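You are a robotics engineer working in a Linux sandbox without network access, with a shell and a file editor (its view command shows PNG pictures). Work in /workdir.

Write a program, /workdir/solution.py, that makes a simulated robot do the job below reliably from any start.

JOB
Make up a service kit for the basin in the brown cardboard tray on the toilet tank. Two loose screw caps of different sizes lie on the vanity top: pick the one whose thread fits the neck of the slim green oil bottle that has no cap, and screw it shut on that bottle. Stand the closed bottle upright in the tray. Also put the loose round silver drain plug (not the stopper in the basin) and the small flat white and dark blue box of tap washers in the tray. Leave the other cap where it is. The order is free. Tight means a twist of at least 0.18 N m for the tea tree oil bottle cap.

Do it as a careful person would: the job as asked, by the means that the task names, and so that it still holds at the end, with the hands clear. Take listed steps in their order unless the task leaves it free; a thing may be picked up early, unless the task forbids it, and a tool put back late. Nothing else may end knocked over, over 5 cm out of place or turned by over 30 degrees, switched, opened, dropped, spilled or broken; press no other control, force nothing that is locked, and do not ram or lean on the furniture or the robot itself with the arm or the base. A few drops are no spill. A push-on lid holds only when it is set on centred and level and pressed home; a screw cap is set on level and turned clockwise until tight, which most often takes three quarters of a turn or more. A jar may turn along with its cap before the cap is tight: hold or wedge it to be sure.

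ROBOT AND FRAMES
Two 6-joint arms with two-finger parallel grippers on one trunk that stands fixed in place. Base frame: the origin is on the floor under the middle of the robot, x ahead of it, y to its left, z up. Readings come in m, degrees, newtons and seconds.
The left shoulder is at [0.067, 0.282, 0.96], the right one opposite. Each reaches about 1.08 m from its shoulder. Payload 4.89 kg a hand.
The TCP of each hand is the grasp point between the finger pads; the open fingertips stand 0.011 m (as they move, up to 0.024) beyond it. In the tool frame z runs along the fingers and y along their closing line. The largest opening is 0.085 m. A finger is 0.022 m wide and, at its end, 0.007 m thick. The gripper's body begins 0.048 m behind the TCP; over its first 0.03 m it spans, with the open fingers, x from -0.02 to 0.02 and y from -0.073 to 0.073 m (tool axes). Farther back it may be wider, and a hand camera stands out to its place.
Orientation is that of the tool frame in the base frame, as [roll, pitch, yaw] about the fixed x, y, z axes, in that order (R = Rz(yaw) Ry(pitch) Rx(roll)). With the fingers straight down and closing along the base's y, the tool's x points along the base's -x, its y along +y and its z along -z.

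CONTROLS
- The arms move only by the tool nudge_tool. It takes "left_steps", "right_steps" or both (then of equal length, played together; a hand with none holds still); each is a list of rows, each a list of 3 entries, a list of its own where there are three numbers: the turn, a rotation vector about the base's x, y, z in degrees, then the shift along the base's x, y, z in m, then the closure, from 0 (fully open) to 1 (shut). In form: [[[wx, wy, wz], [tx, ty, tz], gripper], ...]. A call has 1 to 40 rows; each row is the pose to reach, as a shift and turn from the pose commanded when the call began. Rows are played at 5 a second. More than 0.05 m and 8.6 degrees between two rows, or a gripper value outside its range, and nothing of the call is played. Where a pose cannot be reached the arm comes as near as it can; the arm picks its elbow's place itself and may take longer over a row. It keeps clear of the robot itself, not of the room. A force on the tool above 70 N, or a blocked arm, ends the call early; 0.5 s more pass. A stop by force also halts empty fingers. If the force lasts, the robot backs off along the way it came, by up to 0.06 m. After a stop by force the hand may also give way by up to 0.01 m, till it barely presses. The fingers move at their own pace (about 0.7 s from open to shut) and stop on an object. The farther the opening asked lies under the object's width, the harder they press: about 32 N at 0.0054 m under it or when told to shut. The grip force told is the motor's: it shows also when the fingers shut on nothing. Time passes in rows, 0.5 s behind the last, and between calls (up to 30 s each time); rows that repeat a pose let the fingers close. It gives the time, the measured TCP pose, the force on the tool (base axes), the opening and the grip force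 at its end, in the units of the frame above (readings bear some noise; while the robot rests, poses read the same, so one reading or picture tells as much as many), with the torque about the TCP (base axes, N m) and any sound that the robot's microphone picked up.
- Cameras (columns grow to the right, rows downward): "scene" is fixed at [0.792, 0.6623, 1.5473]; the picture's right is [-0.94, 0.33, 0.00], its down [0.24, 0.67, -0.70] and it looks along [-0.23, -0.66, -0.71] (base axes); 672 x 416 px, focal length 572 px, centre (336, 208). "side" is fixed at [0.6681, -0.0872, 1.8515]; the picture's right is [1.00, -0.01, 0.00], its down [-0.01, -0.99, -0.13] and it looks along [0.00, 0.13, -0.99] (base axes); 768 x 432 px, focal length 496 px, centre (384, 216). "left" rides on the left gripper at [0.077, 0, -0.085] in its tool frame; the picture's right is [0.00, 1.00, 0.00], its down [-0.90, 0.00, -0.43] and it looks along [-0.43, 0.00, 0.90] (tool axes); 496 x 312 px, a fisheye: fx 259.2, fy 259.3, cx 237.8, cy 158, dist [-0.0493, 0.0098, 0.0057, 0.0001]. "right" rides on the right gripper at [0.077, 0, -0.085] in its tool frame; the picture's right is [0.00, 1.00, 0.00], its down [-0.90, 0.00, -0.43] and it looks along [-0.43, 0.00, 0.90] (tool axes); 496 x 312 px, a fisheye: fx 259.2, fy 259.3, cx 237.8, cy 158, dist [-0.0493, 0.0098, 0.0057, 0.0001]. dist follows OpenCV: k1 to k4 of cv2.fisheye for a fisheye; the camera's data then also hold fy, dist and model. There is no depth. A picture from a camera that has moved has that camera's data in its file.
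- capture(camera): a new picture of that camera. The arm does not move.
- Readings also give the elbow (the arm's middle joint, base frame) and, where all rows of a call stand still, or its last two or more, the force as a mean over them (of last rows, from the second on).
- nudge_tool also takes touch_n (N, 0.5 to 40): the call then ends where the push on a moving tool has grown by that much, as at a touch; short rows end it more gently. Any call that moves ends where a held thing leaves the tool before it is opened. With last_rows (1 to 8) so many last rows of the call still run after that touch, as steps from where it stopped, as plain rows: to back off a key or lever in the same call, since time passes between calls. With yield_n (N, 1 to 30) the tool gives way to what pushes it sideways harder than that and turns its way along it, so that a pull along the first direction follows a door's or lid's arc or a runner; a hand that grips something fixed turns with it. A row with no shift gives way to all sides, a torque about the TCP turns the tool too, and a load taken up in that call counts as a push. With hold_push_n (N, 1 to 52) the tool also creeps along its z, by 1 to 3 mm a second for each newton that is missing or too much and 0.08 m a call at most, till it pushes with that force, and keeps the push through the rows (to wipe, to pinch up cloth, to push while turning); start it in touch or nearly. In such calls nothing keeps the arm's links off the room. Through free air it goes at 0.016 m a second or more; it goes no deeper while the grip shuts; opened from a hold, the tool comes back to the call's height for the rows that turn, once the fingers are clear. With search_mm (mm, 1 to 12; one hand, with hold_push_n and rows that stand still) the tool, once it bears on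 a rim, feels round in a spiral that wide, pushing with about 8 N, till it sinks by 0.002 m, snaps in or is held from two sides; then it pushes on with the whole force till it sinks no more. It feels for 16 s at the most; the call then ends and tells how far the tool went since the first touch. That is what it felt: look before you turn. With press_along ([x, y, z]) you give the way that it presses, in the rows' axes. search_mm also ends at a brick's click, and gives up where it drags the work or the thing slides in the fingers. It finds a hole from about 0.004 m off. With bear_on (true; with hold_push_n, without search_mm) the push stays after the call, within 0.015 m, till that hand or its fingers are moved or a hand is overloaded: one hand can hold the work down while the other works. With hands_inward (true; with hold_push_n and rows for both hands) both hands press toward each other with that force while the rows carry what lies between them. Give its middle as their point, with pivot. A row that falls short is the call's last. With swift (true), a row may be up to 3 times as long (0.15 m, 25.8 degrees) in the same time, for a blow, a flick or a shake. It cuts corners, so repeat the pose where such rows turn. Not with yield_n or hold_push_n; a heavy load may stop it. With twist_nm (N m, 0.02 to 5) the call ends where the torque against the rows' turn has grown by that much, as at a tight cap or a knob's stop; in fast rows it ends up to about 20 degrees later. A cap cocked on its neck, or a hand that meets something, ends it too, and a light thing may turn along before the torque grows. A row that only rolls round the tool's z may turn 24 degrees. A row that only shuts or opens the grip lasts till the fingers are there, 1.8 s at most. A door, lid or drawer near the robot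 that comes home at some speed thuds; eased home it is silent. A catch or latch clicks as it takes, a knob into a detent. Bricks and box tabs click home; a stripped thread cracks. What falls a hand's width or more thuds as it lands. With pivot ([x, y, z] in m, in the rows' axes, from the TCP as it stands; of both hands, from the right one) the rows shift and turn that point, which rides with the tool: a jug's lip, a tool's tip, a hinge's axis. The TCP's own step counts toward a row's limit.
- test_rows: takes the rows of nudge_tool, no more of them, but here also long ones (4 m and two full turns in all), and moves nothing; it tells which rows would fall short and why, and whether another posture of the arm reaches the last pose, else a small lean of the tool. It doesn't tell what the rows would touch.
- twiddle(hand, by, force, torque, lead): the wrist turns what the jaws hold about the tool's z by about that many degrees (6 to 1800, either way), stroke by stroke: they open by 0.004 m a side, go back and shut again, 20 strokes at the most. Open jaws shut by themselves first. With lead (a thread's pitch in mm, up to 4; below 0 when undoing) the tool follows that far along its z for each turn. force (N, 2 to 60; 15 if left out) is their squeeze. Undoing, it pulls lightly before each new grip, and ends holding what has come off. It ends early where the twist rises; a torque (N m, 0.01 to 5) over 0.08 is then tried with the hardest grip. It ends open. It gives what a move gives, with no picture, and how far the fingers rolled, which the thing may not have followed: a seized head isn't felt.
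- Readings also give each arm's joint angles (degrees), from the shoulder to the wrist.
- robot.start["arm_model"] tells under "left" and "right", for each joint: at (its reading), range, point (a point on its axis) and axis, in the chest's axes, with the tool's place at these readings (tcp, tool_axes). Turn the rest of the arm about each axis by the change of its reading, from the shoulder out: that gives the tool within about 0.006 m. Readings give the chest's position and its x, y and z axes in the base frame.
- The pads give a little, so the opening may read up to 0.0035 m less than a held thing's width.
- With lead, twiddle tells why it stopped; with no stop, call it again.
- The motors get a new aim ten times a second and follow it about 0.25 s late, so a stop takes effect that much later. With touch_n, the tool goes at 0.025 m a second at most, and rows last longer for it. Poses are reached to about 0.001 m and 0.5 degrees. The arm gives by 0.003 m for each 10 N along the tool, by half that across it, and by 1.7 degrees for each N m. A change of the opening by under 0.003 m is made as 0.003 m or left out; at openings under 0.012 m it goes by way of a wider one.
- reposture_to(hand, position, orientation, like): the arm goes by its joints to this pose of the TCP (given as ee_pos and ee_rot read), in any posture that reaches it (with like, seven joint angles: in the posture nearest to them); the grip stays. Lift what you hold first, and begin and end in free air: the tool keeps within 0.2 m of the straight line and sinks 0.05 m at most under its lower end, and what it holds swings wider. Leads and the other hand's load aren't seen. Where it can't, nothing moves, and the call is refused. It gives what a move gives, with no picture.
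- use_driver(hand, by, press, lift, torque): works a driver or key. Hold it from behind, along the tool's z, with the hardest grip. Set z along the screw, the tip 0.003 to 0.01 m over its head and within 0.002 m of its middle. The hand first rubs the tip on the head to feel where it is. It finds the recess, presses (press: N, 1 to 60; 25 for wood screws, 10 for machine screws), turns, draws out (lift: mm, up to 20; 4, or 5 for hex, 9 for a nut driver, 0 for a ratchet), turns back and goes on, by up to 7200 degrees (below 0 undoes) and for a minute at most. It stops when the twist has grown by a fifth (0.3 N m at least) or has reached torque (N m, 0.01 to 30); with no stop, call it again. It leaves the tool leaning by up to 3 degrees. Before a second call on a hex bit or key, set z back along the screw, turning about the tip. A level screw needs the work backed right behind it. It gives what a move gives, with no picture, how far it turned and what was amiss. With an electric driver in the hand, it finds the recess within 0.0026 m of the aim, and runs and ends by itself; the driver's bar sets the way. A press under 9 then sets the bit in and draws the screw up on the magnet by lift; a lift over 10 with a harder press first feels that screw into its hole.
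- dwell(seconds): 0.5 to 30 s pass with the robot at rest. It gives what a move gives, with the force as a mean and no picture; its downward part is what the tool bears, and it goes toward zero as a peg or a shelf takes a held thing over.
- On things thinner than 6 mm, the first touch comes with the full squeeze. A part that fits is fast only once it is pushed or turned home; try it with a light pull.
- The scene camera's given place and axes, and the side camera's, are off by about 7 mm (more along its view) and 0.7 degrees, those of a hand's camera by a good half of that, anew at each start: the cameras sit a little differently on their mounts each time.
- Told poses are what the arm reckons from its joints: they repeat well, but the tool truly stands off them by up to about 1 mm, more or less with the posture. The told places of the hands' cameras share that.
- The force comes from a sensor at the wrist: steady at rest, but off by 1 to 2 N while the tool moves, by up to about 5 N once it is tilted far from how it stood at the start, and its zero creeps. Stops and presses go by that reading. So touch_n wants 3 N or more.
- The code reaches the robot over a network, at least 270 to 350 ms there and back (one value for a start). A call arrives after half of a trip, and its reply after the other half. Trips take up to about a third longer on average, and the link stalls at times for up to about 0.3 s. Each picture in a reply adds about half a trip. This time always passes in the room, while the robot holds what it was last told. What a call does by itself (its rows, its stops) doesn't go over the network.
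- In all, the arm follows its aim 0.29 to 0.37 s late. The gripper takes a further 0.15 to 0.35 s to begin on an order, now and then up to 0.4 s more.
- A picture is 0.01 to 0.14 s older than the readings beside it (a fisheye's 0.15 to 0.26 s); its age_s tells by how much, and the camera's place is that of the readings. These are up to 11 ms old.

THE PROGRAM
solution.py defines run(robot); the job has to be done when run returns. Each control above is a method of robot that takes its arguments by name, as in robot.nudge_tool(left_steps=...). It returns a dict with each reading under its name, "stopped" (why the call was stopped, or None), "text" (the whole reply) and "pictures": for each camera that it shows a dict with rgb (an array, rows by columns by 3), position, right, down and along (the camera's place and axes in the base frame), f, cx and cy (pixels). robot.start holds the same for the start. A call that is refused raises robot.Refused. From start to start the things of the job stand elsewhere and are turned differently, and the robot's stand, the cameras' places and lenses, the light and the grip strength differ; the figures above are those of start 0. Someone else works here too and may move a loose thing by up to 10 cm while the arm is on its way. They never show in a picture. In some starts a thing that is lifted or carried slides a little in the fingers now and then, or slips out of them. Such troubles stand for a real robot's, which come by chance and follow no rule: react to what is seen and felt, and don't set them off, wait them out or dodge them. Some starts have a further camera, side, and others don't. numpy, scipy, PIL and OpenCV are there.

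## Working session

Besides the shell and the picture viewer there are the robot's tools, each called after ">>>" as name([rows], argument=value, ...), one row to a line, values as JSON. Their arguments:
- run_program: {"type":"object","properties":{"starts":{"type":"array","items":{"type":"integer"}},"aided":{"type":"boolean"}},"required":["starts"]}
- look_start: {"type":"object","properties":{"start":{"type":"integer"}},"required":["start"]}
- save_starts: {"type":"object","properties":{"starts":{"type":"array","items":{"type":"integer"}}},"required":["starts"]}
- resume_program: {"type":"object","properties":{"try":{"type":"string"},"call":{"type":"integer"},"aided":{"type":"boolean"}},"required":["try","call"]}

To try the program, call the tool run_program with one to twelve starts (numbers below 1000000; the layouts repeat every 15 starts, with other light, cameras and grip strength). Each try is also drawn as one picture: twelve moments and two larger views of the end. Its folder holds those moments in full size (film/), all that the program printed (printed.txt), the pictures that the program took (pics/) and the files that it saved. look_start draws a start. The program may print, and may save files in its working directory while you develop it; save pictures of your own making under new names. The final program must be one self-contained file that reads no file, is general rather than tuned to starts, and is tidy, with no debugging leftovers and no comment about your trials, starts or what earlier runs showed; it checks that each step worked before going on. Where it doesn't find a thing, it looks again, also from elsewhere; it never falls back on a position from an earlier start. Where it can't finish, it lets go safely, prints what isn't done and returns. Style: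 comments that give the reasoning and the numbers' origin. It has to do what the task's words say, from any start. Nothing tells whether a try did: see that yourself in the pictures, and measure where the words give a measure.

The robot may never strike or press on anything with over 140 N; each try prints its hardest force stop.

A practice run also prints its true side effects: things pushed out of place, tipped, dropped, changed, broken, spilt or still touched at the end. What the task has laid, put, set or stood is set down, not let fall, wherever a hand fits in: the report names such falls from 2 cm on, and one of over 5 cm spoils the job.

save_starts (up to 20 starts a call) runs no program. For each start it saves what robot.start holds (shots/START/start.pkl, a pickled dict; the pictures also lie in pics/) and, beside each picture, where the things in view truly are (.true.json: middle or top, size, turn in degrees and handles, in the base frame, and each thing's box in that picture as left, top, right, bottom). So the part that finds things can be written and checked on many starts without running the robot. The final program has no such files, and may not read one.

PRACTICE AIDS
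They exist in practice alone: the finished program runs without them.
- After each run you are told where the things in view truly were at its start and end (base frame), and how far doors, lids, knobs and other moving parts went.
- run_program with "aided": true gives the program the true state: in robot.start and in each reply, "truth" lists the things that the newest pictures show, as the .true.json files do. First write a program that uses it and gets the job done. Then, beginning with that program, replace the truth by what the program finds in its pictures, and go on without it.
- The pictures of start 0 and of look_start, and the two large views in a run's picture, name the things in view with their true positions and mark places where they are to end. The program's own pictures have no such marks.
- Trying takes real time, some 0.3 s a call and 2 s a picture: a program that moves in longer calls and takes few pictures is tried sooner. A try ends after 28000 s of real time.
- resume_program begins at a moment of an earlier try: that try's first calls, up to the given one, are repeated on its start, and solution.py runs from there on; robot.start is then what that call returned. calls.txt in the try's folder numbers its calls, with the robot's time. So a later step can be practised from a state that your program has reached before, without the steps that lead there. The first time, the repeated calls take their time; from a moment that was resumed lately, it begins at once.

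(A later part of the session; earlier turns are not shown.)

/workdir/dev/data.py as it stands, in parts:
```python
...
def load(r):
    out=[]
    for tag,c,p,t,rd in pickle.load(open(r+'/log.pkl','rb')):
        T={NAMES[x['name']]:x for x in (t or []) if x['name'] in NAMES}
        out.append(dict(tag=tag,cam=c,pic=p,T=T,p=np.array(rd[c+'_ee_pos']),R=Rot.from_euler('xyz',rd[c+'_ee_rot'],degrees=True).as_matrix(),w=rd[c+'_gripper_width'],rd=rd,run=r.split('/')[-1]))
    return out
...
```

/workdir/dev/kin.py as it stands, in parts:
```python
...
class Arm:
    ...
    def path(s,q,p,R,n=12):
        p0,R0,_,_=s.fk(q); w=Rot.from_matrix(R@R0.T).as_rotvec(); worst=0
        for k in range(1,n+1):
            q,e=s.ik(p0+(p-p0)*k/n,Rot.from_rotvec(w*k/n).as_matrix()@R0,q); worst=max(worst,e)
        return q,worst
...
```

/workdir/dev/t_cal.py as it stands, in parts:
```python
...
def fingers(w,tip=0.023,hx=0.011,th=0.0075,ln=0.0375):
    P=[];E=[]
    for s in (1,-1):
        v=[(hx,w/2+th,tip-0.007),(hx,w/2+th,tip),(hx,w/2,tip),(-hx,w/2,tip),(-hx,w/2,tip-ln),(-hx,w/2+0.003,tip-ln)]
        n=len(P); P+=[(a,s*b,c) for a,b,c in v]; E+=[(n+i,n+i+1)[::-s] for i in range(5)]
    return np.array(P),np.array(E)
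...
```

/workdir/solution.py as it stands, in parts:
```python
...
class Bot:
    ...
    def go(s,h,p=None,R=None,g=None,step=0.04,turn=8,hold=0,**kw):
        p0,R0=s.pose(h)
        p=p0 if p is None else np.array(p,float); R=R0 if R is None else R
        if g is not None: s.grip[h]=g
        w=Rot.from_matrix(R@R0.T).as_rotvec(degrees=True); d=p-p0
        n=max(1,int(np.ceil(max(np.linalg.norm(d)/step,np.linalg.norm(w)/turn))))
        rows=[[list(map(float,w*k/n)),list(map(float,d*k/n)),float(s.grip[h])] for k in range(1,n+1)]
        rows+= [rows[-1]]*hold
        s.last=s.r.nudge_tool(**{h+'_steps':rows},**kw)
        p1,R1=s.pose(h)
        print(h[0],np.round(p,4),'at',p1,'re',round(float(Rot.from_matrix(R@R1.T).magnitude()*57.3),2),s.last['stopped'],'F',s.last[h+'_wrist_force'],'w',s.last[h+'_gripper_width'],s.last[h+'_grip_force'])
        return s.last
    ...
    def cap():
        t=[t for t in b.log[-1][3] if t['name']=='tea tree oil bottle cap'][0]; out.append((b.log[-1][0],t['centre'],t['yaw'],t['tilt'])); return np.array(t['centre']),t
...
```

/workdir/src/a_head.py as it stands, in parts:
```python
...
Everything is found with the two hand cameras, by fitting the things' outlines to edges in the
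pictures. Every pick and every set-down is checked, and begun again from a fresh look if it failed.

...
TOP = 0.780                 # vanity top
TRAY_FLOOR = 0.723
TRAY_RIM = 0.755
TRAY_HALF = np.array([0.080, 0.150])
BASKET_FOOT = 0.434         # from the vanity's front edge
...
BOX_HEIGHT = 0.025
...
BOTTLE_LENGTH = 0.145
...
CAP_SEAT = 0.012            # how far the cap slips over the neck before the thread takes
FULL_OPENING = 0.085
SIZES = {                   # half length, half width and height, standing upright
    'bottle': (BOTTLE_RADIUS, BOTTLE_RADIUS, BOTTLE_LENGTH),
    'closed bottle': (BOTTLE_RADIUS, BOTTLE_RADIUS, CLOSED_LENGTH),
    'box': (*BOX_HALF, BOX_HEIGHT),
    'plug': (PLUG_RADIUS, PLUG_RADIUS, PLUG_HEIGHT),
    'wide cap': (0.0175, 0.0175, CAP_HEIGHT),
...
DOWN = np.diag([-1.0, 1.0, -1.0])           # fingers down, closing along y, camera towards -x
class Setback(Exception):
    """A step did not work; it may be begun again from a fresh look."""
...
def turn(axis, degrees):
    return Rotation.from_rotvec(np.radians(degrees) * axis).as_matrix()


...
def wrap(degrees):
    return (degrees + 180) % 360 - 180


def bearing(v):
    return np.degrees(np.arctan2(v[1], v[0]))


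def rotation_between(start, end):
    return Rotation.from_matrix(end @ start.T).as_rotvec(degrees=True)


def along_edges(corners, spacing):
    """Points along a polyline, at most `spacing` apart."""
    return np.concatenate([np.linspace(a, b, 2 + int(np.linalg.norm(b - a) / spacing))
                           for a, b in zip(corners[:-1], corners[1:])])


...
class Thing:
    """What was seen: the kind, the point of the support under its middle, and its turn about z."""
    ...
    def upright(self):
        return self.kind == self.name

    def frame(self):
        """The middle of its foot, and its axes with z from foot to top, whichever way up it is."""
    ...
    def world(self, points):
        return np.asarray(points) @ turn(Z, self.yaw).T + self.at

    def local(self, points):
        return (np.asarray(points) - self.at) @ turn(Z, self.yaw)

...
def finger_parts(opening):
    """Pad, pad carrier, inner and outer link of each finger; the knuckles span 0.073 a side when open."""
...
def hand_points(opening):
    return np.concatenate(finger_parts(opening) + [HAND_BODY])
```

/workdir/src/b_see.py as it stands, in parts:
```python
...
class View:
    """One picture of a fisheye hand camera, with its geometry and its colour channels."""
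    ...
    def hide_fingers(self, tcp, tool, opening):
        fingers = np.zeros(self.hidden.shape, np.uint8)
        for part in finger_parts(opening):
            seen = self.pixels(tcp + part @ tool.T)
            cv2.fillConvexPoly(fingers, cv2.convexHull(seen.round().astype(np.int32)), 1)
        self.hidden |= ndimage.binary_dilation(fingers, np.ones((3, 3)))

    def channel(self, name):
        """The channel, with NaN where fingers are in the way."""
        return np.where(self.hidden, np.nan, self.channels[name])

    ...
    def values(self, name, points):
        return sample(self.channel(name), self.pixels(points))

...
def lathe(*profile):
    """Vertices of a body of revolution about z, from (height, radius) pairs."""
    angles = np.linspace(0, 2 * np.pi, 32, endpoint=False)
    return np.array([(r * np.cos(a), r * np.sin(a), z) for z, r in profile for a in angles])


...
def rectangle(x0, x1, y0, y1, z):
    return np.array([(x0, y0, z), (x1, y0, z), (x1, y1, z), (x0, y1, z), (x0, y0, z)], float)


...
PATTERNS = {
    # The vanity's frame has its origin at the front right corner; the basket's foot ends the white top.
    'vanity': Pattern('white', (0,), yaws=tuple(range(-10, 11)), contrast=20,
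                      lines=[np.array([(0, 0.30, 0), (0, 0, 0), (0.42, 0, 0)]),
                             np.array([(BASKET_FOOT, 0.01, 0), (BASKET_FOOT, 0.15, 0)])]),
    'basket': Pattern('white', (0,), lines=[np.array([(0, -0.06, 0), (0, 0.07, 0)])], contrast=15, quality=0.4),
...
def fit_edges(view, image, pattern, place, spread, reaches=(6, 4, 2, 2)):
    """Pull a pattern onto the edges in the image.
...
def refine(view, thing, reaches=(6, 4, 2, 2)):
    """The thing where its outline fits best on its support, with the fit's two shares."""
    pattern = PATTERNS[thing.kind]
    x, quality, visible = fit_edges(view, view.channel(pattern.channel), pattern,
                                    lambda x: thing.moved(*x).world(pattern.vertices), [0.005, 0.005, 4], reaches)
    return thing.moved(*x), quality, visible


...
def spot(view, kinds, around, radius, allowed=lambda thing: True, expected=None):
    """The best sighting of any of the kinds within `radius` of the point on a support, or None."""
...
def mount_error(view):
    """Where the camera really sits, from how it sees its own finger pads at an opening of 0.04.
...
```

```bash
cd /workdir; cat > src/c_move.py <<'E'


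# ------------------------------------------------------------------------------------------------
# Grasps
# ------------------------------------------------------------------------------------------------

def hand_turn(yaw, pitch=0, roll=0):
    """Fingers down, then leant about their closing line by `pitch`, across it by `roll`, and turned by `yaw`."""
    return turn(Z, yaw) @ turn(X, roll) @ turn(Y, pitch) @ DOWN


def lean_and_yaw(tool):
    """The tool's orientation as a turn about the vertical followed by the least lean (a rotation vector)."""
    lean = Rotation.align_vectors(tool[:, 2], -Z)[0]
    return lean.as_rotvec(degrees=True), bearing(lean.inv().apply(-tool[:, 0]))


def outline(name):
    """Points on the sides of a thing, in its upright frame."""
    half_x, half_y, height = SIZES[name]
    if name == 'box':
        return np.concatenate([along_edges(rectangle(-half_x, half_x, -half_y, half_y, z), 0.008) for z in (0, height)])
    return lathe(*[(z, half_x) for z in np.linspace(0, height, 2 + int(height / 0.015))])[::2]


@dataclass(frozen=True)
class Grasp:
    """How a thing sits in the hand: its upright frame in the tool's frame."""
    kind: str
    foot: np.ndarray
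    axes: np.ndarray

    @classmethod
    def of(cls, thing, tcp, tool):
        foot, axes = thing.frame()
        return cls(thing.kind, (foot - tcp) @ tool, tool.T @ axes)

    @property
    def name(self):
        return Thing(self.kind, Z).name

    def on(self, thing):
        """The hand's pose with the thing at that place."""
        foot, axes = thing.frame()
        tool = axes @ self.axes.T
        return foot - tool @ self.foot, tool

    def thing_at(self, kind, at, hand_yaw):
        """The thing at a place, turned so that the hand that holds it has the given yaw."""
        return Thing(kind, at, wrap(hand_yaw - lean_and_yaw(self.on(Thing(kind, at))[1])[1]))

    def slid(self, across, deeper, tilt=0.0):
        """The grasp after the thing has moved between the pads, which leave it three ways to go."""
        pad, swing = 0.012 * Z, turn(Y, tilt)
        return replace(self, foot=pad + swing @ (self.foot - pad) + [across, 0, deeper], axes=swing @ self.axes)

    def to_tool(self, points):
        return self.foot + points @ self.axes.T


# For each thing: the opening that passes round it, the width read on it, and the opening that grips it.
# The carton gets the full squeeze from 0.005 under its width, and no more than that.
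JAWS = {'plug': (0.040, 0.0205, 0.0), 'box': (0.077, 0.0655, 0.060), 'cap': (0.040, 0.0195, 0.0),
        'bottle': (0.046, 0.0275, 0.0), 'closed bottle': (0.044, 0.0195, 0.0)}
HOLD_HEIGHT = 0.072         # mid-body: clear of the right hand above, and the left one clears the top below
HOLD_PITCH = 80             # nearly level, with the wrist raised over the basin's rim
HOLD_YAWS = (65, 55, 75, 45, 85)    # the left hand comes from over the basin, where the right one never is


def from_above(thing, tool, point, lowest):
    """A grasp whose axis passes through a point of the thing, with the pads reaching down to `lowest`."""
    opening, width, _ = JAWS[thing.name]
    pads = np.concatenate([part for gap in (opening, width) for part in finger_parts(gap)[::4]])
    spare = point[2] + (pads @ tool[2]).min() - lowest
    return Grasp.of(thing, thing.world(point) - tool[:, 2] * spare / tool[2, 2], tool)


def grasps(thing, facing, pitches):
    """The ways to take a thing from above, best first. `facing` is the yaw with the wrist at mid-range."""
    yaws = [facing + d for d in (0, 30, -30, 60, -60, 90, -90, 120, -120, 150, -150)]
    if thing.kind == 'box':
        # Only its 0.065 side fits the jaws. Leaning across it keeps the knuckles off the basket; beyond
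        # 12 degrees the higher pad would miss the box.
        return [from_above(thing, hand_turn(thing.yaw + yaw, pitch, roll), (0, y, BOX_HEIGHT / 2), 0.002)
                for roll in (0, 6, -6, 11, -11) for y in (0, -0.012, 0.012) for pitch in pitches for yaw in (-90, 90)]
    if thing.kind.startswith('lying'):
        # A positive pitch leans the hand towards the thing's top, so that it is above it once that is stood up.
        stations = [0.0] if thing.name == 'cap' else [0.0, -0.012, 0.012, -0.024, 0.024]
        return [from_above(thing, hand_turn(thing.yaw + yaw, sign * pitch), (x, 0, SIZES[thing.name][0]), 0.002)
                for yaw, sign in [(180, -1), (0, 1)] for pitch in pitches for x in stations]
    # Round things are taken by their top: the plug by its knob, above the dome, and a cap by its upper 0.016.
    height = SIZES[thing.name][2]
    reach = 0.014 if thing.name == 'plug' else 0.016
    return [from_above(thing, hand_turn(yaw, pitch), (0, 0, height - reach / 2), height - reach)
            for pitch in pitches for yaw in yaws]


def side_grasps(bottle):
    """The left hand's holds on the standing bottle, which lies 0.011 beyond the TCP, mid-pad."""
    tools = [hand_turn(yaw, HOLD_PITCH) for yaw in HOLD_YAWS]
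    return [Grasp.of(bottle, bottle.at + HOLD_HEIGHT * Z - 0.011 * tool[:, 2], tool) for tool in tools]


def grasp_seen(view, grasp, guesses, spread):
    """The grasp that best explains the picture, from guesses (across, deeper, tilt), and the fit's quality."""
    pattern = PATTERNS[grasp.name]
    image, fits = view.channel(pattern.channel), []
    for guess in guesses:
        x, quality, visible = fit_edges(
            view, image, pattern, lambda x: view.tcp + grasp.slid(*(guess + x)).to_tool(pattern.vertices) @ view.tool.T,
            spread, (8, 5, 3, 2, 2))
        fits.append((quality * min(1.0, visible / 0.3), guess + x))
    quality, x = max(fits, key=lambda fit: fit[0])
    return grasp.slid(*x), quality


# ------------------------------------------------------------------------------------------------
# Moving
# ------------------------------------------------------------------------------------------------

class Hand:
    """One arm: its readings, its moves and its camera."""

    def __init__(self, robot, readings, side):
        self.robot, self.readings, self.side = robot, readings, side
        self.shoulder = np.array([0.067, 0.282 if side == 'left' else -0.282, 0.96])
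        self.opening = FULL_OPENING     # as last told to the fingers
        self.mount = None               # the camera's offset from its told place
        self.grasp = None

    def reading(self, name):
        return np.array(self.readings[f'{self.side}_{name}'])

    @property
    def tcp(self):
        return self.reading('ee_pos')

    @property
    def tool(self):
        return Rotation.from_euler('xyz', self.reading('ee_rot'), degrees=True).as_matrix()

    @property
    def width(self):
        return float(self.reading('gripper_width'))

    def facing(self, place):
        """The yaw at which the wrist's roll is at mid-range; it can turn 175 to either side."""
        return bearing(place - self.shoulder)

    def wrist_angles(self, tcp, tool):
        """The lean and the yaw, the latter counted within the wrist's range."""
        lean, yaw = lean_and_yaw(tool)
        middle = self.facing(tcp - 0.25 * tool[:, 2])
        return lean, middle + wrap(yaw - middle), abs(wrap(yaw - middle))

    def may_reach(self, tcp, tool):
        """A quick sieve before asking the robot: the wrist, 0.25 behind the TCP, gets 0.86 from the shoulder."""
        return np.linalg.norm(tcp - 0.25 * tool[:, 2] - self.shoulder) < 0.86 and self.wrist_angles(tcp, tool)[2] < 162

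    def glide(self, places, tool, step=0.025):
        """Poses from here through the places, turning evenly on the way, as the wrist's range allows."""
        places = np.array([self.tcp, *places])
        way = np.cumsum(np.r_[0, np.linalg.norm(np.diff(places, axis=0), axis=1) + 1e-6])
        (lean, yaw, _), (end_lean, end_yaw, _) = self.wrist_angles(self.tcp, self.tool), self.wrist_angles(places[-1], tool)
        count = 1 + int(max(way[-1] / step, (np.linalg.norm(end_lean - lean) + abs(end_yaw - yaw)) / 7))
        return [(np.array([np.interp(share * way[-1], way, axis) for axis in places.T]),
                 turn(lean + share * (end_lean - lean), 1) @ hand_turn(yaw + share * (end_yaw - yaw)))
                for share in np.arange(1, count + 1) / count]

    def rows(self, steps):
        closure = 1 - self.opening / FULL_OPENING
        return {f'{self.side}_steps': [[np.asarray(spin, float).tolist(), np.asarray(shift, float).tolist(), closure]
                                       for spin, shift in steps]}

    def steps_to(self, poses):
        return [(rotation_between(self.tool, tool), tcp - self.tcp) for tcp, tool in poses]

    def can_follow(self, poses):
        few = poses[::-max(3, 1 + len(poses) // 30)][::-1]
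        return 'every row is in reach' in self.robot.test_rows(**self.rows(self.steps_to(few)))['text']

    def play(self, steps, **options):
        """Run rows of (turn, shift); true if something stopped them. Fingers that have shut further hold nothing."""
        self.readings.update(self.robot.nudge_tool(**self.rows(steps), **options))
        if self.grasp and self.width < self.opening + 0.002:
            name, self.grasp = self.grasp.name, None
            raise Setback(f'the {name} slipped out')
        return bool(self.readings['stopped'])

    def follow(self, poses):
        """Go through free air, 24 rows at a time so that no call turns by more than half a turn."""
        for first in range(0, len(poses), 24):
            if self.play(self.steps_to(poses[first:first + 24])):
                raise Setback(f"the {self.side} hand was stopped: {self.readings['stopped']}")
        if np.linalg.norm(self.tcp - poses[-1][0]) > 0.005:
            raise Setback(f'the {self.side} hand fell short')

    def move(self, tcp, tool=None, step=0.015):
        self.follow(self.glide([tcp], self.tool if tool is None else tool, step))

    def feel(self, tcp, force):
        """Go slowly towards a place; true if the push grew by `force` on the way."""
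        return self.play(self.steps_to(self.glide([tcp], self.tool, 0.005)), touch_n=force)

    def roll(self, degrees, per_row, **options):
        """Turn about the vertical through the TCP, anticlockwise seen from above; true if stopped."""
        angles = np.linspace(0, degrees, 1 + int(np.ceil(abs(degrees) / per_row)))[1:]
        return self.play([(angle * Z, 0 * Z) for angle in angles], **options)

    def set_jaws(self, opening):
        if opening != self.opening:
            self.opening = opening
            self.play([(0 * Z, 0 * Z)])

    def look(self):
        picture = self.robot.capture(camera=self.side)['pictures'][self.side]
        return View(picture, self.tcp, self.tool, self.width, 0 * Z if self.mount is None else self.mount)


@dataclass(frozen=True)
class Block:
    """Something to keep clear of: a rounded rectangle in a frame, from the floor up to `top`."""
    frame: Thing
    x: tuple
    y: tuple
    top: float
    corner: float = 0.0
    hollow: bool = False

    @classmethod
    def round(cls, thing, radius, top):
        return cls(thing, (-radius, radius), (-radius, radius), top, radius)

    @classmethod
    def of(cls, thing):
        half_x, half_y, height = SIZES[thing.name]
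        if thing.kind.startswith('lying'):
            half_x, height = height / 2, 2 * half_y
        elif thing.kind != 'box':
            return cls.round(thing, half_x, thing.at[2] + height)
        return cls(thing, (-half_x, half_x), (-half_y, half_y), thing.at[2] + height)

    def distance(self, points):
        """How far the points are from the block; below zero inside it."""
        low, high = np.transpose([self.x, self.y])
        out = np.abs(self.frame.local(points)[..., :2] - (low + high) / 2) - (high - low) / 2 + self.corner
        beside = np.linalg.norm(np.maximum(out, 0), axis=-1) + np.minimum(out.max(-1), 0) - self.corner
        if self.hollow:
            beside = np.abs(beside) - 0.003
        above = points[..., 2] - self.top
        return np.hypot(np.maximum(beside, 0), np.maximum(above, 0)) + np.minimum(np.maximum(beside, above), 0)


def clearances(points, poses, obstacles):
    """For each pose of the tool, the least distance of its points from the obstacles."""
    places = np.array([tcp + points @ tool.T for tcp, tool in poses])
    return np.min([obstacle.distance(places).min(1) for obstacle in obstacles], 0)


class OtherHand:
    """The other hand as an obstacle; 0.01 is taken off for the gaps between its points."""

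    def __init__(self, hand):
        self.tree = KDTree(hand.tcp + hand_points(hand.width) @ hand.tool.T)

    def distance(self, points):
        return np.minimum(self.tree.query(points, distance_upper_bound=0.04)[0], 0.04) - 0.01
E
cat > src/d_job.py <<'E'


# ------------------------------------------------------------------------------------------------
# The job
# ------------------------------------------------------------------------------------------------

STANDOFF = 0.045            # brings the fingertips, or a lifted thing, above whatever lies about
TRIES = 7
REST = {'left': np.array([0.50, 0.47, 1.05]), 'right': np.array([0.52, -0.20, 1.05])}
STAND = (0.18, 0.12)        # on the vanity: both hands reach it, and it is far from the edges
# Along the tray the plug, the bottle and the box lie 0.03 apart, with the bottle nearer the robot for reach.
SLOTS = {'plug': (0.0, -0.088), 'closed bottle': (-0.02, -0.008), 'box': (0.0, 0.078)}
TIGHT = 0.26                # N m: 0.18 is asked, the reading is noisy by 0.02, and the hold slips near 0.4


class Job:
    """What is known of the room, and the steps of the job."""

    def __init__(self, robot):
        readings = dict(robot.start)
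        self.robot = robot
        self.left, self.right = Hand(robot, readings, 'left'), Hand(robot, readings, 'right')
        self.vanity = self.basket = self.tray = None
        self.things = {}                # by name, the things that rest where they were last seen
        self.loose = ['bottle', 'box', 'plug', 'wide cap', 'cap']       # all that is to be looked for
        self.delivered = set()          # set down in the tray by hand

    # ---- The room ----

    def obstacles(self, hand, but=None):
        """The furniture by its measured offsets, the other hand, and the loose things."""
        blocks = [
            Block(self.basket, (-0.011, 0.2), (-0.125, 0.10), 0.90),        # its side leans out over its foot
            Block(self.basket, (0.000, 0.2), (-0.115, 0.10), 1.04),         # the bottles in it
            Block(self.vanity, (0.365, 0.6), (0.23, 0.8), 0.96),            # soap and tap
            Block(self.vanity, (0.585, 1.0), (-1.0, 1.0), 2.0),             # wall
            Block(self.vanity, (0.078, 0.532), (0.172, 0.72), TOP + 0.004, 0.227),      # basin
            OtherHand(self.left if hand is self.right else self.right)]
        if self.tray:
            blocks += [Block(self.tray, TRAY_HALF[0] * np.array([-1, 1]), TRAY_HALF[1] * np.array([-1, 1]), TRAY_RIM,
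                             hollow=True),
                       Block(self.tray, (-0.08, 0.1), (-0.4, -0.195), 0.85)]            # jug
        return blocks + [Block.of(thing) for name, thing in self.things.items() if name != but]

    def on_vanity(self, thing):
        """On the flat of the top, which leaves out the stopper in the basin."""
        x, y, _ = self.vanity.local(thing.at)
        return 0 < x < BASKET_FOOT and y > 0 and np.hypot((x - 0.305) / 0.21, (y - 0.445) / 0.26) > 1

    def in_tray(self, thing):
        return (np.abs(self.tray.local(thing.at)[:2]) < TRAY_HALF).all()

    def vanity_places(self, near):
        """Places on the vanity, at least 0.05 from its edges, nearest first."""
        places = [self.vanity.world((x, y, 0)) for x in np.arange(0.06, 0.35, 0.02) for y in np.arange(0.06, 0.23, 0.02)]
        return sorted(places, key=lambda place: np.linalg.norm(place - near))

    def tray_places(self, name):
        """The thing's own slot, and then the rest of the tray, in case that is taken."""
        grid = [(x, y) for x in (-0.03, -0.015, 0.0, 0.015) for y in np.arange(-0.11, 0.111, 0.02)]
        return [self.tray.world((*xy, 0))
                for xy in sorted([SLOTS[name], *grid], key=lambda xy: np.hypot(*np.subtract(xy, SLOTS[name])))]

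    # ---- Getting about ----

    def route(self, hand, tcp, tool):
        """The lowest way there that keeps clear of everything, or None; only its ends may be tight."""
        points = hand_points(hand.width)
        if hand.grasp:
            points = np.concatenate([points, hand.grasp.to_tool(outline(hand.grasp.name))])
        obstacles = self.obstacles(hand) + [Block(self.vanity, (0, 0.6), (0, 1.0), TOP)]
        ends = [(hand.tcp, hand.tool), (tcp, tool)]
        room_at_ends = clearances(points, ends, obstacles)
        # Between the vanity and the tray the way leads round the basket's front corner.
        corners = [[(0.31, 0.02), (0.35, -0.11)], [(0.25, 0.0), (0.30, -0.16)]]
        detours = [[]] + [corner[::1 if tcp[1] < hand.tcp[1] else -1] for corner in corners]
        for wanted, rise, detour, drop in itertools.product((0.02, 0.008), (0, 0.04, 0.08, 0.14, 0.2), detours, (0, 1)):
            height = max(hand.tcp[2], tcp[2]) + rise
            level = [hand.tcp, *(self.vanity.world((*xy, 0)) for xy in detour)] + [tcp] * drop
            poses = hand.glide([(x, y, height) for x, y, _ in level] + [tcp], tool)
            places = np.array([place for place, _ in poses])
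            needed = np.min([room + 0.2 * np.linalg.norm(places - place, axis=1)
                             for room, (place, _) in zip(room_at_ends, ends)], 0)
            if (clearances(points, poses, obstacles) > np.minimum(needed, wanted) - 0.002).all():
                return poses if room_at_ends[1] > 0.002 else None
        return None

    def travel(self, hand, tcp, tool):
        poses = self.route(hand, tcp, tool)
        if not poses:
            raise Setback(f'the {hand.side} hand has no free way')
        hand.follow(poses)

    def rest(self, hand):
        if np.linalg.norm(hand.tcp - REST[hand.side]) > 0.01:
            self.travel(hand, REST[hand.side], DOWN)

    def room_for(self, hand, grasp, thing, obstacles):
        """The clearance of the open hand on its way to or from the thing, and of the thing if it is being put."""
        tcp, tool = grasp.on(thing)
        points = hand_points(JAWS[thing.name][0])
        if not hand.may_reach(tcp, tool) or (points @ tool[2]).min() + tcp[2] < thing.at[2] - 0.002:
            return -1.0
        room = clearances(points, [(tcp - back * tool[:, 2], tool) for back in (0, STANDOFF / 2, STANDOFF)], obstacles)
        if hand.grasp:
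            # What is put down has to leave room for the fingers of later picks, too.
            room = np.r_[room, clearances(grasp.to_tool(outline(thing.name)), [(tcp, tool)], obstacles) / 2]
        return room.min()

    def roomy(self, hand, options, obstacles):
        """The (grasp, thing) options that have room: first those with plenty, in the given order, then the tighter."""
        tight = []
        for option in options:
            room = self.room_for(hand, *option, obstacles)
            if room > 0.010:
                yield option
            elif room > 0.002:
                tight.append((room, option))
        yield from (option for _, option in sorted(tight, key=lambda entry: -round(entry[0], 3)))

    def approach(self, hand, options, obstacles):
        """Go to just before the first option that has room and is in reach, and return it."""
        for grasp, thing in itertools.islice(self.roomy(hand, options, obstacles), 25):
            tcp, tool = grasp.on(thing)
            # A held bottle may slide down by some 0.04 while it is turned upright.
            above = STANDOFF + 0.025 * (thing.name == 'bottle')
            poses = self.route(hand, tcp + above * Z if hand.grasp else tcp - STANDOFF * tool[:, 2], tool)
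            if poses and hand.can_follow(poses + [(tcp, tool)]):
                hand.follow(poses)
                return grasp, thing
        raise Setback(f'there is no room for the {hand.side} hand')

    # ---- Finding ----

    def calibrate(self, hand):
        """Find the camera's true place, with the white basin or top behind the fingers."""
        for x, y, yaw in [(0.47, 0.15, 20), (0.47, 0.25, 20), (0.52, 0.20, 50), (0.45, 0.10, 45)]:
            if hand.mount is None:
                hand.opening = 0.04
                hand.move(np.array([x, y, 1.05]), hand_turn(yaw), 0.03)
                hand.mount = mount_error(hand.look())
        if hand.mount is None:
            raise Setback(f'the {hand.side} camera does not see its fingers')
        hand.set_jaws(FULL_OPENING)

    def get_bearings(self):
        """Find the vanity, the basket and the tray. At the hands' resting height the way is free of all three."""
        for hand, other in [(self.left, self.right), (self.right, self.left)]:
            if hand.mount is None:
                other.move(REST[other.side], DOWN, 0.03)
                self.calibrate(hand)
        for x, y in [(0.47, 0.15), (0.42, 0.08), (0.50, 0.22)]:
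            if not self.vanity:
                self.right.move(np.array([x, y, 1.05]), DOWN, 0.03)
                self.vanity = spot(self.right.look(), ['vanity'], np.array([x - 0.08, y - 0.05, TOP]), 0.14)
        if not self.vanity:
            raise Setback('the vanity is not to be seen')
        self.basket = Thing('basket', self.vanity.world((BASKET_FOOT, 0.075, 0)), self.vanity.yaw)
        for x, y in [(0.34, -0.30), (0.30, -0.22), (0.30, -0.38)]:
            if not self.tray:
                self.travel(self.right, self.vanity.world((x, y, 0.20)), DOWN)
                self.tray = spot(self.right.look(), ['tray'], self.vanity.world((x + 0.12, y, TRAY_FLOOR - TOP)), 0.12)
        if not self.tray:
            raise Setback('the tray is not to be seen')

    def sight(self, view, name, around, radius, others=()):
        """Look for a thing round a point of the vanity or the tray, but not where one of the others is."""
        supported = self.on_vanity if around[2] > TRAY_RIM else self.in_tray
        known = self.things.get(name)
        return spot(view, [kind for kind in PATTERNS if Thing(kind, Z).name == name], around, radius,
                    lambda thing: supported(thing) and all(Block.of(other).distance(thing.at) > 0 for other in others),
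                    known if known and known.at[2] == around[2] else None)

    def take_stock(self, view, around, radius):
        """Note all the things that the view shows round a point, and return their names."""
        seen = {}
        for name in self.loose:
            if name in self.delivered and around[2] > TRAY_RIM:
                continue
            thing = self.sight(view, name, around, radius, list(seen.values()))
            if thing:
                known = self.things.get(name)
                # From afar a cap looks the same whichever way up: what was seen close by still holds.
                unmoved = name == 'cap' and known and np.linalg.norm(known.at - thing.at) < 0.006
                seen[name] = known if unmoved else thing
        self.things.update(seen)
        return set(seen)

    def tray_views(self):
        return [(self.tray.world((x, y, z)), hand_turn(yaw), self.tray.at, 0.15)
                for x, y, z, yaw in [(-0.115, 0, 0.25, 0), (-0.10, -0.06, 0.23, 25), (-0.10, 0.05, 0.23, -25)]]

    def find(self, hand, name):
        """Look from one place after another till the thing is seen; it may have been moved or dropped."""
        views = [(self.vanity.world((x, y, z)), hand_turn(yaw), self.vanity.world((*middle, 0)), 0.22)
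                 for x, y, z, yaw, middle in [(0.12, 0.06, 0.24, 10, (0.21, 0.15)), (0.24, 0.06, 0.20, 0, (0.22, 0.15)),
                                              (0.08, 0.12, 0.19, 50, (0.15, 0.15)), (0.06, 0.24, 0.24, 60, (0.12, 0.36))]]
        if hand is self.right:
            first = 0 if name in self.delivered else 2
            views[first:first] = self.tray_views()
        self.rest(self.left if hand is self.right else self.right)
        hand.opening = FULL_OPENING
        for tcp, tool, around, radius in views:
            poses = self.route(hand, tcp, tool)
            if poses:
                hand.follow(poses)
                if name in self.take_stock(hand.look(), around, radius):
                    return self.things[name]
        raise Setback(f'the {name} is not to be seen')

    # ---- Picking and putting ----

    def take(self, hand, name, ways):
        """Close the fingers on a thing. `ways` gives the grasps for the place where it is."""
        opening, width, grip = JAWS[name]
        hand.set_jaws(opening)
        for _ in range(6):
            aimed = self.things[name]
            grasp, _ = self.approach(hand, [(way, aimed) for way in ways(aimed)], self.obstacles(hand, name))
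            # The thing may have been moved meanwhile, so go on only when a close look agrees with the aim.
            view = hand.look()
            thing = self.sight(view, name, aimed.at, 0.12, [self.things[n] for n in self.things if n != name])
            if not thing:
                del self.things[name]
                raise Setback(f'the {name} is not where it was')
            self.things[name] = thing
            basket, quality, visible = refine(view, self.basket)
            if name == 'box' and quality > 0.6 and visible > 0.6:
                self.basket = basket
            if len(PATTERNS[thing.kind].yaws) == 1:
                thing = replace(thing, yaw=aimed.yaw)
            if (thing.kind == aimed.kind and np.linalg.norm(thing.at - aimed.at) < 0.005
                    and abs(wrap(thing.yaw - aimed.yaw)) < 4
                    and self.room_for(hand, grasp, thing, self.obstacles(hand, name)) > 0.001):
                break
        else:
            raise Setback(f'the {name} does not keep still')

        tcp, tool = grasp.on(thing)
        hand.move(tcp - 0.8 * STANDOFF * tool[:, 2], tool)
        trouble = 'the fingers met something' if hand.feel(tcp, 5) and np.linalg.norm(hand.tcp - tcp) > 0.003 else None
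        if not trouble:
            still, quality, _ = refine(hand.look(), thing)
            if quality < 0.3 or np.linalg.norm(still.at - thing.at) > 0.004:
                trouble = 'it has moved'
        if not trouble:
            hand.set_jaws(grip)
            if abs(hand.width - self.width_of(grasp)) > 0.003:
                trouble = 'the grip has the wrong width'
        if trouble:
            self.release(hand, name)
            raise Setback(f'the {name} was not taken: {trouble}')
        hand.grasp = grasp

    @staticmethod
    def width_of(grasp):
        by_its_body = grasp.name.endswith('bottle') and (-grasp.foot @ grasp.axes)[2] < 0.13
        return JAWS['bottle' if by_its_body else grasp.name][1]

    def release(self, hand, name):
        hand.grasp = None
        hand.set_jaws(JAWS[name][0])
        hand.move(hand.tcp - STANDOFF * hand.tool[:, 2])

    def lift(self, hand):
        del self.things[hand.grasp.name]
        self.delivered.discard(hand.grasp.name)
        hand.move(hand.tcp + STANDOFF * Z, step=0.01)

    def pick(self, hand, name, pitches):
        self.take(hand, name, lambda thing: grasps(thing, hand.facing(thing.at), pitches))
        self.lift(hand)

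    def put(self, hand, goals, keep_free=()):
        """Set the held thing down by touch at the first of the goals that has room, and see that it is there."""
        name = hand.grasp.name
        _, goal = self.approach(hand, ((hand.grasp, goal) for goal in goals), self.obstacles(hand) + list(keep_free))
        into_tray = goal.at[2] < TRAY_RIM
        view = hand.look()
        if into_tray:
            tray = spot(view, ['tray'], self.tray.at, 0.10, expected=self.tray)
            if tray and np.linalg.norm(tray.at - self.tray.at) > 0.008:
                self.tray = tray
                raise Setback('the tray has been moved')
        if name.endswith('bottle'):
            # It topples from 9 degrees on, so see how it hangs: it may have slid or swung in the fingers.
            down = -hand.grasp.axes[:, 2]
            slides = (0, 0.008) if self.width_of(hand.grasp) < 0.02 else (0, 0.012, 0.024, 0.036, 0.048)
            guesses = [np.array([s * down[0], s * down[2], tilt]) for s in slides for tilt in (0, 8, -8)]
            seen, quality = grasp_seen(view, hand.grasp, guesses, [0.004, 0.004, 3])
            if quality > 0.35:
                hand.grasp = seen
            tcp, tool = hand.grasp.on(goal)
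            hand.move(np.r_[tcp[:2], max(hand.tcp[2], tcp[2] + 0.02)], tool)
        tcp, _ = hand.grasp.on(goal)
        hand.feel(tcp - 0.05 * Z, 4)
        if hand.tcp[2] > tcp[2] + 0.003:
            # It has met the support early, by one edge: a firmer push lays it flat before the fingers open.
            hand.feel(tcp - 0.003 * Z, 10)
        self.things[name] = goal
        if into_tray:
            self.delivered.add(name)
        self.release(hand, name)
        thing = self.sight(hand.look(), name, goal.at, 0.06, [self.things[n] for n in self.things if n != name])
        if not thing:
            raise Setback(f'the {name} is not where it was put')
        self.things[name] = thing
        if thing.upright != goal.upright:
            raise Setback(f'the {name} has toppled')

    def let_go(self):
        """Put down whatever the hands hold, on the vanity, and bring them to rest."""
        for hand in (self.right, self.left):
            for _ in range(3):
                try:
                    if hand.grasp and hand.grasp.name in self.things:
                        self.release(hand, hand.grasp.name)
                    elif hand.grasp:
                        yaw = lean_and_yaw(hand.tool)[1]
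                        self.put(hand, (hand.grasp.thing_at(hand.grasp.kind, place, yaw + more)
                                        for place in self.vanity_places(hand.tcp) for more in (0, 45, -45, 90, -90)))
                    if self.vanity:
                        self.rest(hand)
                    break
                except (Setback, self.robot.Refused) as why:
                    print(f'While letting go: {why}.')

    def persist(self, step, *args):
        """Do a step; after a setback free both hands and begin it again. True once it has worked."""
        for _ in range(TRIES):
            try:
                step(*args)
                return True
            except (Setback, self.robot.Refused) as why:
                print(f'Setback: {why}.')
                self.let_go()
        return False

    # ---- The bottle and its cap ----

    def hold_bottle(self):
        """Stand the bottle on the vanity, where it leaves the cap free, and hold it from the side."""
        hand = self.left
        bottle = self.find(hand, 'bottle')
        keep_free = [Block.round(self.things['cap'], 0.07, 1.1)] if 'cap' in self.things else []
        if not (bottle.upright and self.right.may_reach(bottle.at + 0.2 * Z, DOWN) and any(
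                self.roomy(hand, [(way, bottle) for way in side_grasps(bottle)], self.obstacles(hand, 'bottle') + keep_free))):
            self.take(hand, 'bottle', lambda thing: side_grasps(thing) if thing.upright
                      else grasps(thing, 0, (90 - HOLD_PITCH, 25, 45)))
            self.lift(hand)
            self.put(hand, (hand.grasp.thing_at('bottle', place, yaw) for yaw in (*HOLD_YAWS[:3], 20, -20, -115)
                            for place in self.vanity_places(self.vanity.world((*STAND, 0)))[:50]), keep_free)
        # A new grip on the bottle as it stands freely leaves it truly upright, with its neck at a known height.
        self.take(hand, 'bottle', side_grasps)

    def seat_cap(self):
        """Set the held cap over the neck, till it rests on the thread."""
        hand, left = self.right, self.left
        bottle = self.things['bottle']
        tool = hand_turn(hand.facing(bottle.at) + 150)          # leaves the wrist's range for screwing
        for _ in range(3):
            # From a little aside the camera sees both the neck and the cap.
            over = bottle.at + (BOTTLE_LENGTH + hand.grasp.foot[2] + 0.02) * Z
            self.travel(hand, over - 0.03 * tool[:, 0], tool)
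            view = hand.look()
            seen, quality = grasp_seen(view, hand.grasp, [0 * Z], [0.002, 0.002, 0.5])
            if quality < 0.6 or abs(hand.width - JAWS['cap'][1]) > 0.001 or not 0.023 < seen.foot[2] < 0.035:
                raise Setback('the cap has slid in the fingers')
            view.hide_fingers(left.tcp, left.tool, left.width)
            measured, quality, _ = refine(view, bottle)
            if quality > 0.35 and np.linalg.norm(measured.at - bottle.at) < 0.006:
                bottle = measured
            on_rim = bottle.at + BOTTLE_LENGTH * Z - tool @ seen.foot
            for height in (0.012, 0.007):                       # the second, short move ends more exactly
                hand.move(on_rim + height * Z, tool)
            hand.feel(on_rim - (CAP_SEAT + 0.005) * Z, 4)
            hand.play([(0 * Z, 0 * Z)] * 2, hold_push_n=8, search_mm=6)
            if hand.tcp[2] < on_rim[2] - CAP_SEAT + 0.004:
                return
            hand.move(np.r_[hand.tcp[:2], over[2]])
        raise Setback('the cap does not go onto the neck')

    def twist(self, zero=0.0):
        """The torque with which the cap resists being screwed down, as the mean of three readings."""
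        torques = []
        for _ in range(3):
            self.right.readings.update(self.robot.dwell(seconds=0.5))
            torques.append(self.right.reading('wrist_torque')[2])
        return np.mean(torques) - zero

    def screw_cap(self):
        """Turn the seated cap clockwise under a light push until it is tight."""
        hand = self.right
        zero, turned = self.twist(), 0.0
        while True:
            yaw = hand.wrist_angles(hand.tcp, hand.tool)[1]
            stroke = yaw - hand.facing(hand.tcp) + 140
            resists = hand.roll(-stroke, 7.5, hold_push_n=5, twist_nm=0.15)
            done = yaw - hand.wrist_angles(hand.tcp, hand.tool)[1]
            turned += done
            if resists or turned > 800:
                break
            hand.set_jaws(0.032)
            hand.roll(done, 20)
            hand.set_jaws(0.0)
        # A cap that resists well short of three quarters of a turn is cocked.
        if resists and turned > 150:
            for _ in range(10):
                if self.twist(zero) > TIGHT:
                    return
                hand.roll(-3, 3)
        hand.roll(done, 7.5)
        hand.move(hand.tcp + 0.03 * Z, step=0.005)
        raise Setback('the cap did not come tight')

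    def close_bottle(self):
        self.hold_bottle()
        self.pick(self.right, 'cap', [0])
        self.seat_cap()
        self.screw_cap()
        bottle = replace(self.things.pop('bottle'), kind='closed bottle')
        self.things['closed bottle'] = bottle = replace(bottle, at=np.r_[self.right.tcp[:2], TOP])
        self.loose = ['closed bottle', 'box', 'plug', 'wide cap']
        self.right.grasp = Grasp.of(bottle, self.right.tcp, self.right.tool)

    def deliver(self, name):
        """Bring a thing to its place in the tray, unless it is seen to be there."""
        hand = self.right
        if self.left.grasp:
            self.release(self.left, 'bottle')
        if hand.grasp:
            self.lift(hand)
        else:
            thing = self.find(hand, name)
            if name in self.delivered and thing.upright and self.in_tray(thing):
                return
            self.pick(hand, name, (0, 18, -18, 28, -28) if thing.upright else (45, 30, 10))
        if name == 'box':
            goals = (Thing(name, place, self.tray.yaw + yaw) for place in self.tray_places(name) for yaw in (0, 180, 90, -90))
        else:
            goals = (hand.grasp.thing_at(name, place, yaw) for place in self.tray_places(name)
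                     for yaw in (0, 30, -30, 90, -90, 150, -150))
        self.put(hand, goals)


def run(robot):
    job = Job(robot)
    if not job.persist(job.get_bearings):
        print('Not done: nothing was moved, since the vanity or the tray could not be made out.')
        return
    kit = [name for name in ('plug', 'box') if job.persist(job.deliver, name)]
    closed = job.persist(job.close_bottle)
    if closed and job.persist(job.deliver, 'closed bottle'):
        kit.append('closed bottle')
    # One more look at each, since a later set-down may have disturbed it.
    kit = [name for name in kit if job.persist(job.deliver, name)]
    job.let_go()
    if not closed:
        print('Not done: the cap is not tight on the bottle.')
    for name in SLOTS:
        print(f'The {name} is in the tray.' if name in kit else f'Not done: the {name} is not in the tray.')
E
cat > dev/tail.py <<'E'


# ---- development logger ----
import pickle, sys, time, traceback, io
NAMES = {'tea tree oil bottle': 'bot', 'tea tree oil bottle cap': 'cap', 'plug': 'plug', 'tap washer box': 'box', 'bulb tray': 'tray', 'mouthwash bottle cap': 'wcap'}
class Spy:
    def __init__(s, r):
        s._r = r; s.start = r.start; s.Refused = r.Refused; s.hist = []; s.log = []; s.T = {}; s.rd = dict(r.start); s.n = 0; s.out = open('out.txt', 'w')
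        s.upd(r.start, 'start', {}, '')
    def upd(s, x, n, k, tag):
        cur = {NAMES[t['name']]: t for t in x.get('truth', []) if t['name'] in NAMES}; s.T.update(cur)
        lite = {a: v for a, v in x.items() if a not in ('pictures', 'truth')}
        s.hist.append((n, cur, lite, tag)); s.rd.update(lite); s.rd.pop('pictures', None)
        if n == 'capture':
            c = k['camera']; s.log.append((tag, c, x['pictures'][c], x.get('truth'), dict(s.rd)))
            s.say(f'pic#{len(s.log)-1} {c} {tag}')
        elif n == 'test_rows':
            if 'every row' not in x['text']: s.say('test ' + x['text'][:160])
        elif n == 'nudge_tool':
            h = 'left' if 'left_steps' in k else 'right'; rows = k[h + '_steps']
            s.say(f"{h[0]} {tag} n{len(rows)} {[a for a in k if 'steps' not in a] or ''} p{x[h+'_ee_pos']} r{x[h+'_ee_rot']} w{x[h+'_gripper_width']} F{x[h+'_wrist_force']} Tz{x[h+'_wrist_torque'][2]} j{x[h+'_joint angles'][-1]} {(x['stopped'] or '')[:90]}")
    def say(s, t): s.out.write(f"[{s.n}] {s.rd.get('time_s')} {t}\n"); s.out.flush()
    def __getattr__(s, n):
        def f(**k):
            st = [fr.name for fr in traceback.extract_stack()[:-1]]
            tag = '/'.join(a for a in st[st.index('_run') + 1 if '_run' in st else 0:] if a not in ('persist', 'play', 'follow', 'look', 'run', 'w', '<listcomp>', '<module>'))[-48:]
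            s.n += 1; x = getattr(s._r, n)(**k); s.upd(x, n, k, tag); return x
        return f
_run = run
def run(robot):
    spy = Spy(robot); g = globals(); real_print = print
    def p(*a): real_print(f'[{spy.n}]', *a); spy.say('PRINT ' + ' '.join(map(str, a)))
    g['print'] = p
    spot0, seen0, refine0, twist0 = spot, grasp_seen, refine, Job.twist
    key = {'bottle': 'bot', 'closed bottle': 'bot', 'wide cap': 'wcap'}
    def err(t):
        tr = spy.T.get(key.get(t.name, t.name))
        return '' if not tr else f" err{np.round(1000*(t.at-tr.get('centre', tr.get('top')))[:2],1).tolist()}"
    def spot1(view, kinds, *a, **k):
        t = spot0(view, kinds, *a, **k)
        spy.say(f'   spot {kinds[0]}: ' + ('None' if t is None else f'{t.kind} {np.round(t.at,4).tolist()} {t.yaw:.0f} q{np.round(refine0(view,t)[1:],2).tolist()}' + err(t))); return t
    def refine1(view, thing, *a):
        r = refine0(view, thing, *a)
        if sys._getframe(1).f_code.co_name not in ('<genexpr>', 'spot'): spy.say(f'   refine {thing.kind} d{np.round(1000*(r[0].at-thing.at)[:2],1).tolist()} yaw{r[0].yaw:.1f} q{np.round(r[1:],2).tolist()}' + err(r[0]))
        return r
    def seen1(view, grasp, *a):
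        r = seen0(view, grasp, *a); n = r[0]; tr = spy.T.get(key.get(n.name, n.name)); h = SIZES[n.name][2] if n.name != 'closed bottle' else BOTTLE_LENGTH
        e = '' if not tr else f" true mid{np.round(1000*(tr['centre']-view.tcp)@view.tool,1).tolist()} tilt{tr.get('tilt')}"
        spy.say(f"   held {n.name} q{r[1]:.2f} mid{np.round(1000*n.to_tool(h/2*Z),1).tolist()} was{np.round(1000*grasp.to_tool(h/2*Z),1).tolist()} swing{rotation_between(grasp.axes,n.axes)[1]:.1f}" + e); return r
    def twist1(self, *a):
        r = twist0(self, *a); spy.say(f'   twist {r:.3f}'); return r
    g.update(spot=spot1, grasp_seen=seen1, refine=refine1); Job.twist = twist1
    t0 = time.process_time()
    try:
        g.get('experiment', _run)(spy)
    except Exception:
        spy.say(traceback.format_exc()); raise
    finally:
        spy.say(f'cpu {time.process_time()-t0:.0f}')
        pickle.dump(spy.log, open('log.pkl', 'wb')); pickle.dump([h[:3] for h in spy.hist], open('hist.pkl', 'wb'))
E
cat > build.sh <<'E'
#!/bin/bash
# build.sh [extra files]: concatenates the sources into solution.py
cd /workdir; cat src/a_head.py src/b_see.py src/c_move.py src/d_job.py "$@" > solution.py; python -m py_compile solution.py && wc -l solution.py
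E
chmod +x build.sh; ./build.sh dev/tail.py
cat > dev/t_plan.py <<'E'
import sys,time,pickle; sys.path.insert(0,'/workdir/dev')
exec(''.join(open('/workdir/src/'+f).read() for f in('a_head.py','b_see.py','c_move.py','d_job.py')))
np.set_printoptions(precision=4,suppress=True,linewidth=170)
class R: start=pickle.load(open('/workdir/shots/0/start.pkl','rb'))
j=Job(R); j.vanity=Thing('vanity',np.array([.405,.1,TOP])); j.basket=Thing('basket',j.vanity.world((BASKET_FOOT,.075,0)),-2); j.tray=Thing('tray',np.array([.875,-.2,TRAY_FLOOR]))
def T(k,x,y,yaw=0): return Thing(k,j.vanity.world((x,y,0)),yaw)
j.things={'bottle':T('lying bottle',.103,.08,180),'cap':T('cap',.075,.05),'wide cap':T('wide cap',.055,.14),'box':T('box',.36,.08),'plug':T('plug',.242,.073)}
if __name__=='__main__':
  for n,h,ps in(('box',j.right,(0,18,-18,28,-28)),('plug',j.right,(0,18,-18)),('bottle',j.left,(10,25,45)),('cap',j.right,[0])):
    t=j.things[n]; t0=time.time(); ob=j.obstacles(h,n)
    for g,_ in itertools.islice(j.roomy(h,[(g,t) for g in grasps(t,h.facing(t.at),ps)],ob),4):
        p,R_=g.on(t); print(n,p,R_[:,2],lean_and_yaw(R_)[1].round(),round(j.room_for(h,g,t,ob),4),g.foot)
    print(time.time()-t0)
E
python dev/t_plan.py
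```

```text
1266 solution.py
box [0.7617 0.1857 0.8097] [ 0.1815 -0.309  -0.9336] -92.0 0.0061 [ 0.0038 -0.0024  0.03  ]
box [0.7617 0.1737 0.8097] [ 0.1815 -0.309  -0.9336] -92.0 0.0056 [ 0.0152 -0.0024  0.0263]
box [0.7621 0.192  0.8072] [ 0.1908  0.     -0.9816] -90.0 0.0056 [-0.012  -0.0024  0.0272]
box [0.7617 0.1857 0.8097] [ 0.1815 -0.309  -0.9336] 88.0 0.0061 [-0.0038  0.0024  0.03  ]
0.598982572555542
plug [0.647 0.173 0.817] [ 0.  0. -1.] 38.0 0.03 [0.    0.    0.037]
plug [0.647 0.173 0.817] [ 0.  0. -1.] 68.0 0.03 [0.    0.    0.037]
plug [0.647 0.173 0.817] [ 0.  0. -1.] 8.0 0.0297 [0.    0.    0.037]
plug [0.647 0.173 0.817] [ 0.  0. -1.] 98.0 0.0297 [0.    0.    0.037]
0.0811154842376709
bottle [0.5176 0.18   0.8075] [ 0.1736 -0.     -0.9848] -0.0 0.0177 [-0.0596  0.      0.0246]
bottle [0.5296 0.18   0.8075] [ 0.1736 -0.     -0.9848] -0.0 0.0292 [-0.0478  0.      0.0225]
bottle [0.5131 0.18   0.8084] [ 0.4226 -0.     -0.9063] -0.0 0.0138 [-0.0548  0.      0.0418]
bottle [0.5251 0.18   0.8084] [ 0.4226 -0.     -0.9063] -0.0 0.0204 [-0.044   0.      0.0367]
0.09615635871887207
0.06324386596679688
```

```bash
cd /workdir; python - <<'E'
p='/workdir/src/d_job.py'; s=open(p).read()
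s=s.replace('''        yield from (option for _, option in sorted(tight, key=lambda entry: -round(entry[0], 3)))
''','''        enough = max((room for room, _ in tight), default=0) - 0.0015
        yield from (option for _, option in sorted(tight, key=lambda entry: -min(entry[0], enough)))
''')
open(p,'w').write(s)
p='/workdir/src/c_move.py'; s=open(p).read()
s=s.replace("[facing + d for d in (0, 30, -30, 60, -60, 90, -90, 120, -120, 150, -150)]","[facing + aside for aside in sorted(range(-150, 151, 15), key=abs)]")
open(p,'w').write(s)
E
python dev/t_plan.py; ./build.sh dev/tail.py; wc -l src/*
```

```text
box [0.7621 0.18   0.8072] [ 0.1908  0.     -0.9816] -90.0 0.0052 [-0.     -0.0024  0.0272]
box [0.7617 0.1857 0.8097] [ 0.1815 -0.309  -0.9336] -92.0 0.0061 [ 0.0038 -0.0024  0.03  ]
box [0.7617 0.1737 0.8097] [ 0.1815 -0.309  -0.9336] -92.0 0.0056 [ 0.0152 -0.0024  0.0263]
box [0.7621 0.192  0.8072] [ 0.1908  0.     -0.9816] -90.0 0.0056 [-0.012  -0.0024  0.0272]
0.6325976848602295
plug [0.647 0.173 0.817] [ 0.  0. -1.] 38.0 0.03 [0.    0.    0.037]
plug [0.647 0.173 0.817] [ 0.  0. -1.] 23.0 0.03 [0.    0.    0.037]
plug [0.647 0.173 0.817] [ 0.  0. -1.] 53.0 0.03 [0.    0.    0.037]
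plug [0.647 0.173 0.817] [ 0.  0. -1.] 8.0 0.0297 [0.    0.    0.037]
0.10463333129882812
bottle [0.5176 0.18   0.8075] [ 0.1736 -0.     -0.9848] -0.0 0.0177 [-0.0596  0.      0.0246]
bottle [0.5296 0.18   0.8075] [ 0.1736 -0.     -0.9848] -0.0 0.0292 [-0.0478  0.      0.0225]
bottle [0.5131 0.18   0.8084] [ 0.4226 -0.     -0.9063] -0.0 0.0138 [-0.0548  0.      0.0418]
bottle [0.5251 0.18   0.8084] [ 0.4226 -0.     -0.9063] -0.0 0.0204 [-0.044   0.      0.0367]
0.09591555595397949
cap [0.48  0.15  0.808] [ 0.  0. -1.] 91.0 0.0045 [0.    0.    0.028]
cap [0.48  0.15  0.808] [ 0.  0. -1.] -89.0 0.0045 [0.    0.    0.028]
0.12743496894836426
1267 solution.py
  158 src/a_head.py
  320 src/b_see.py
  267 src/c_move.py
  462 src/d_job.py
 1207 total
```

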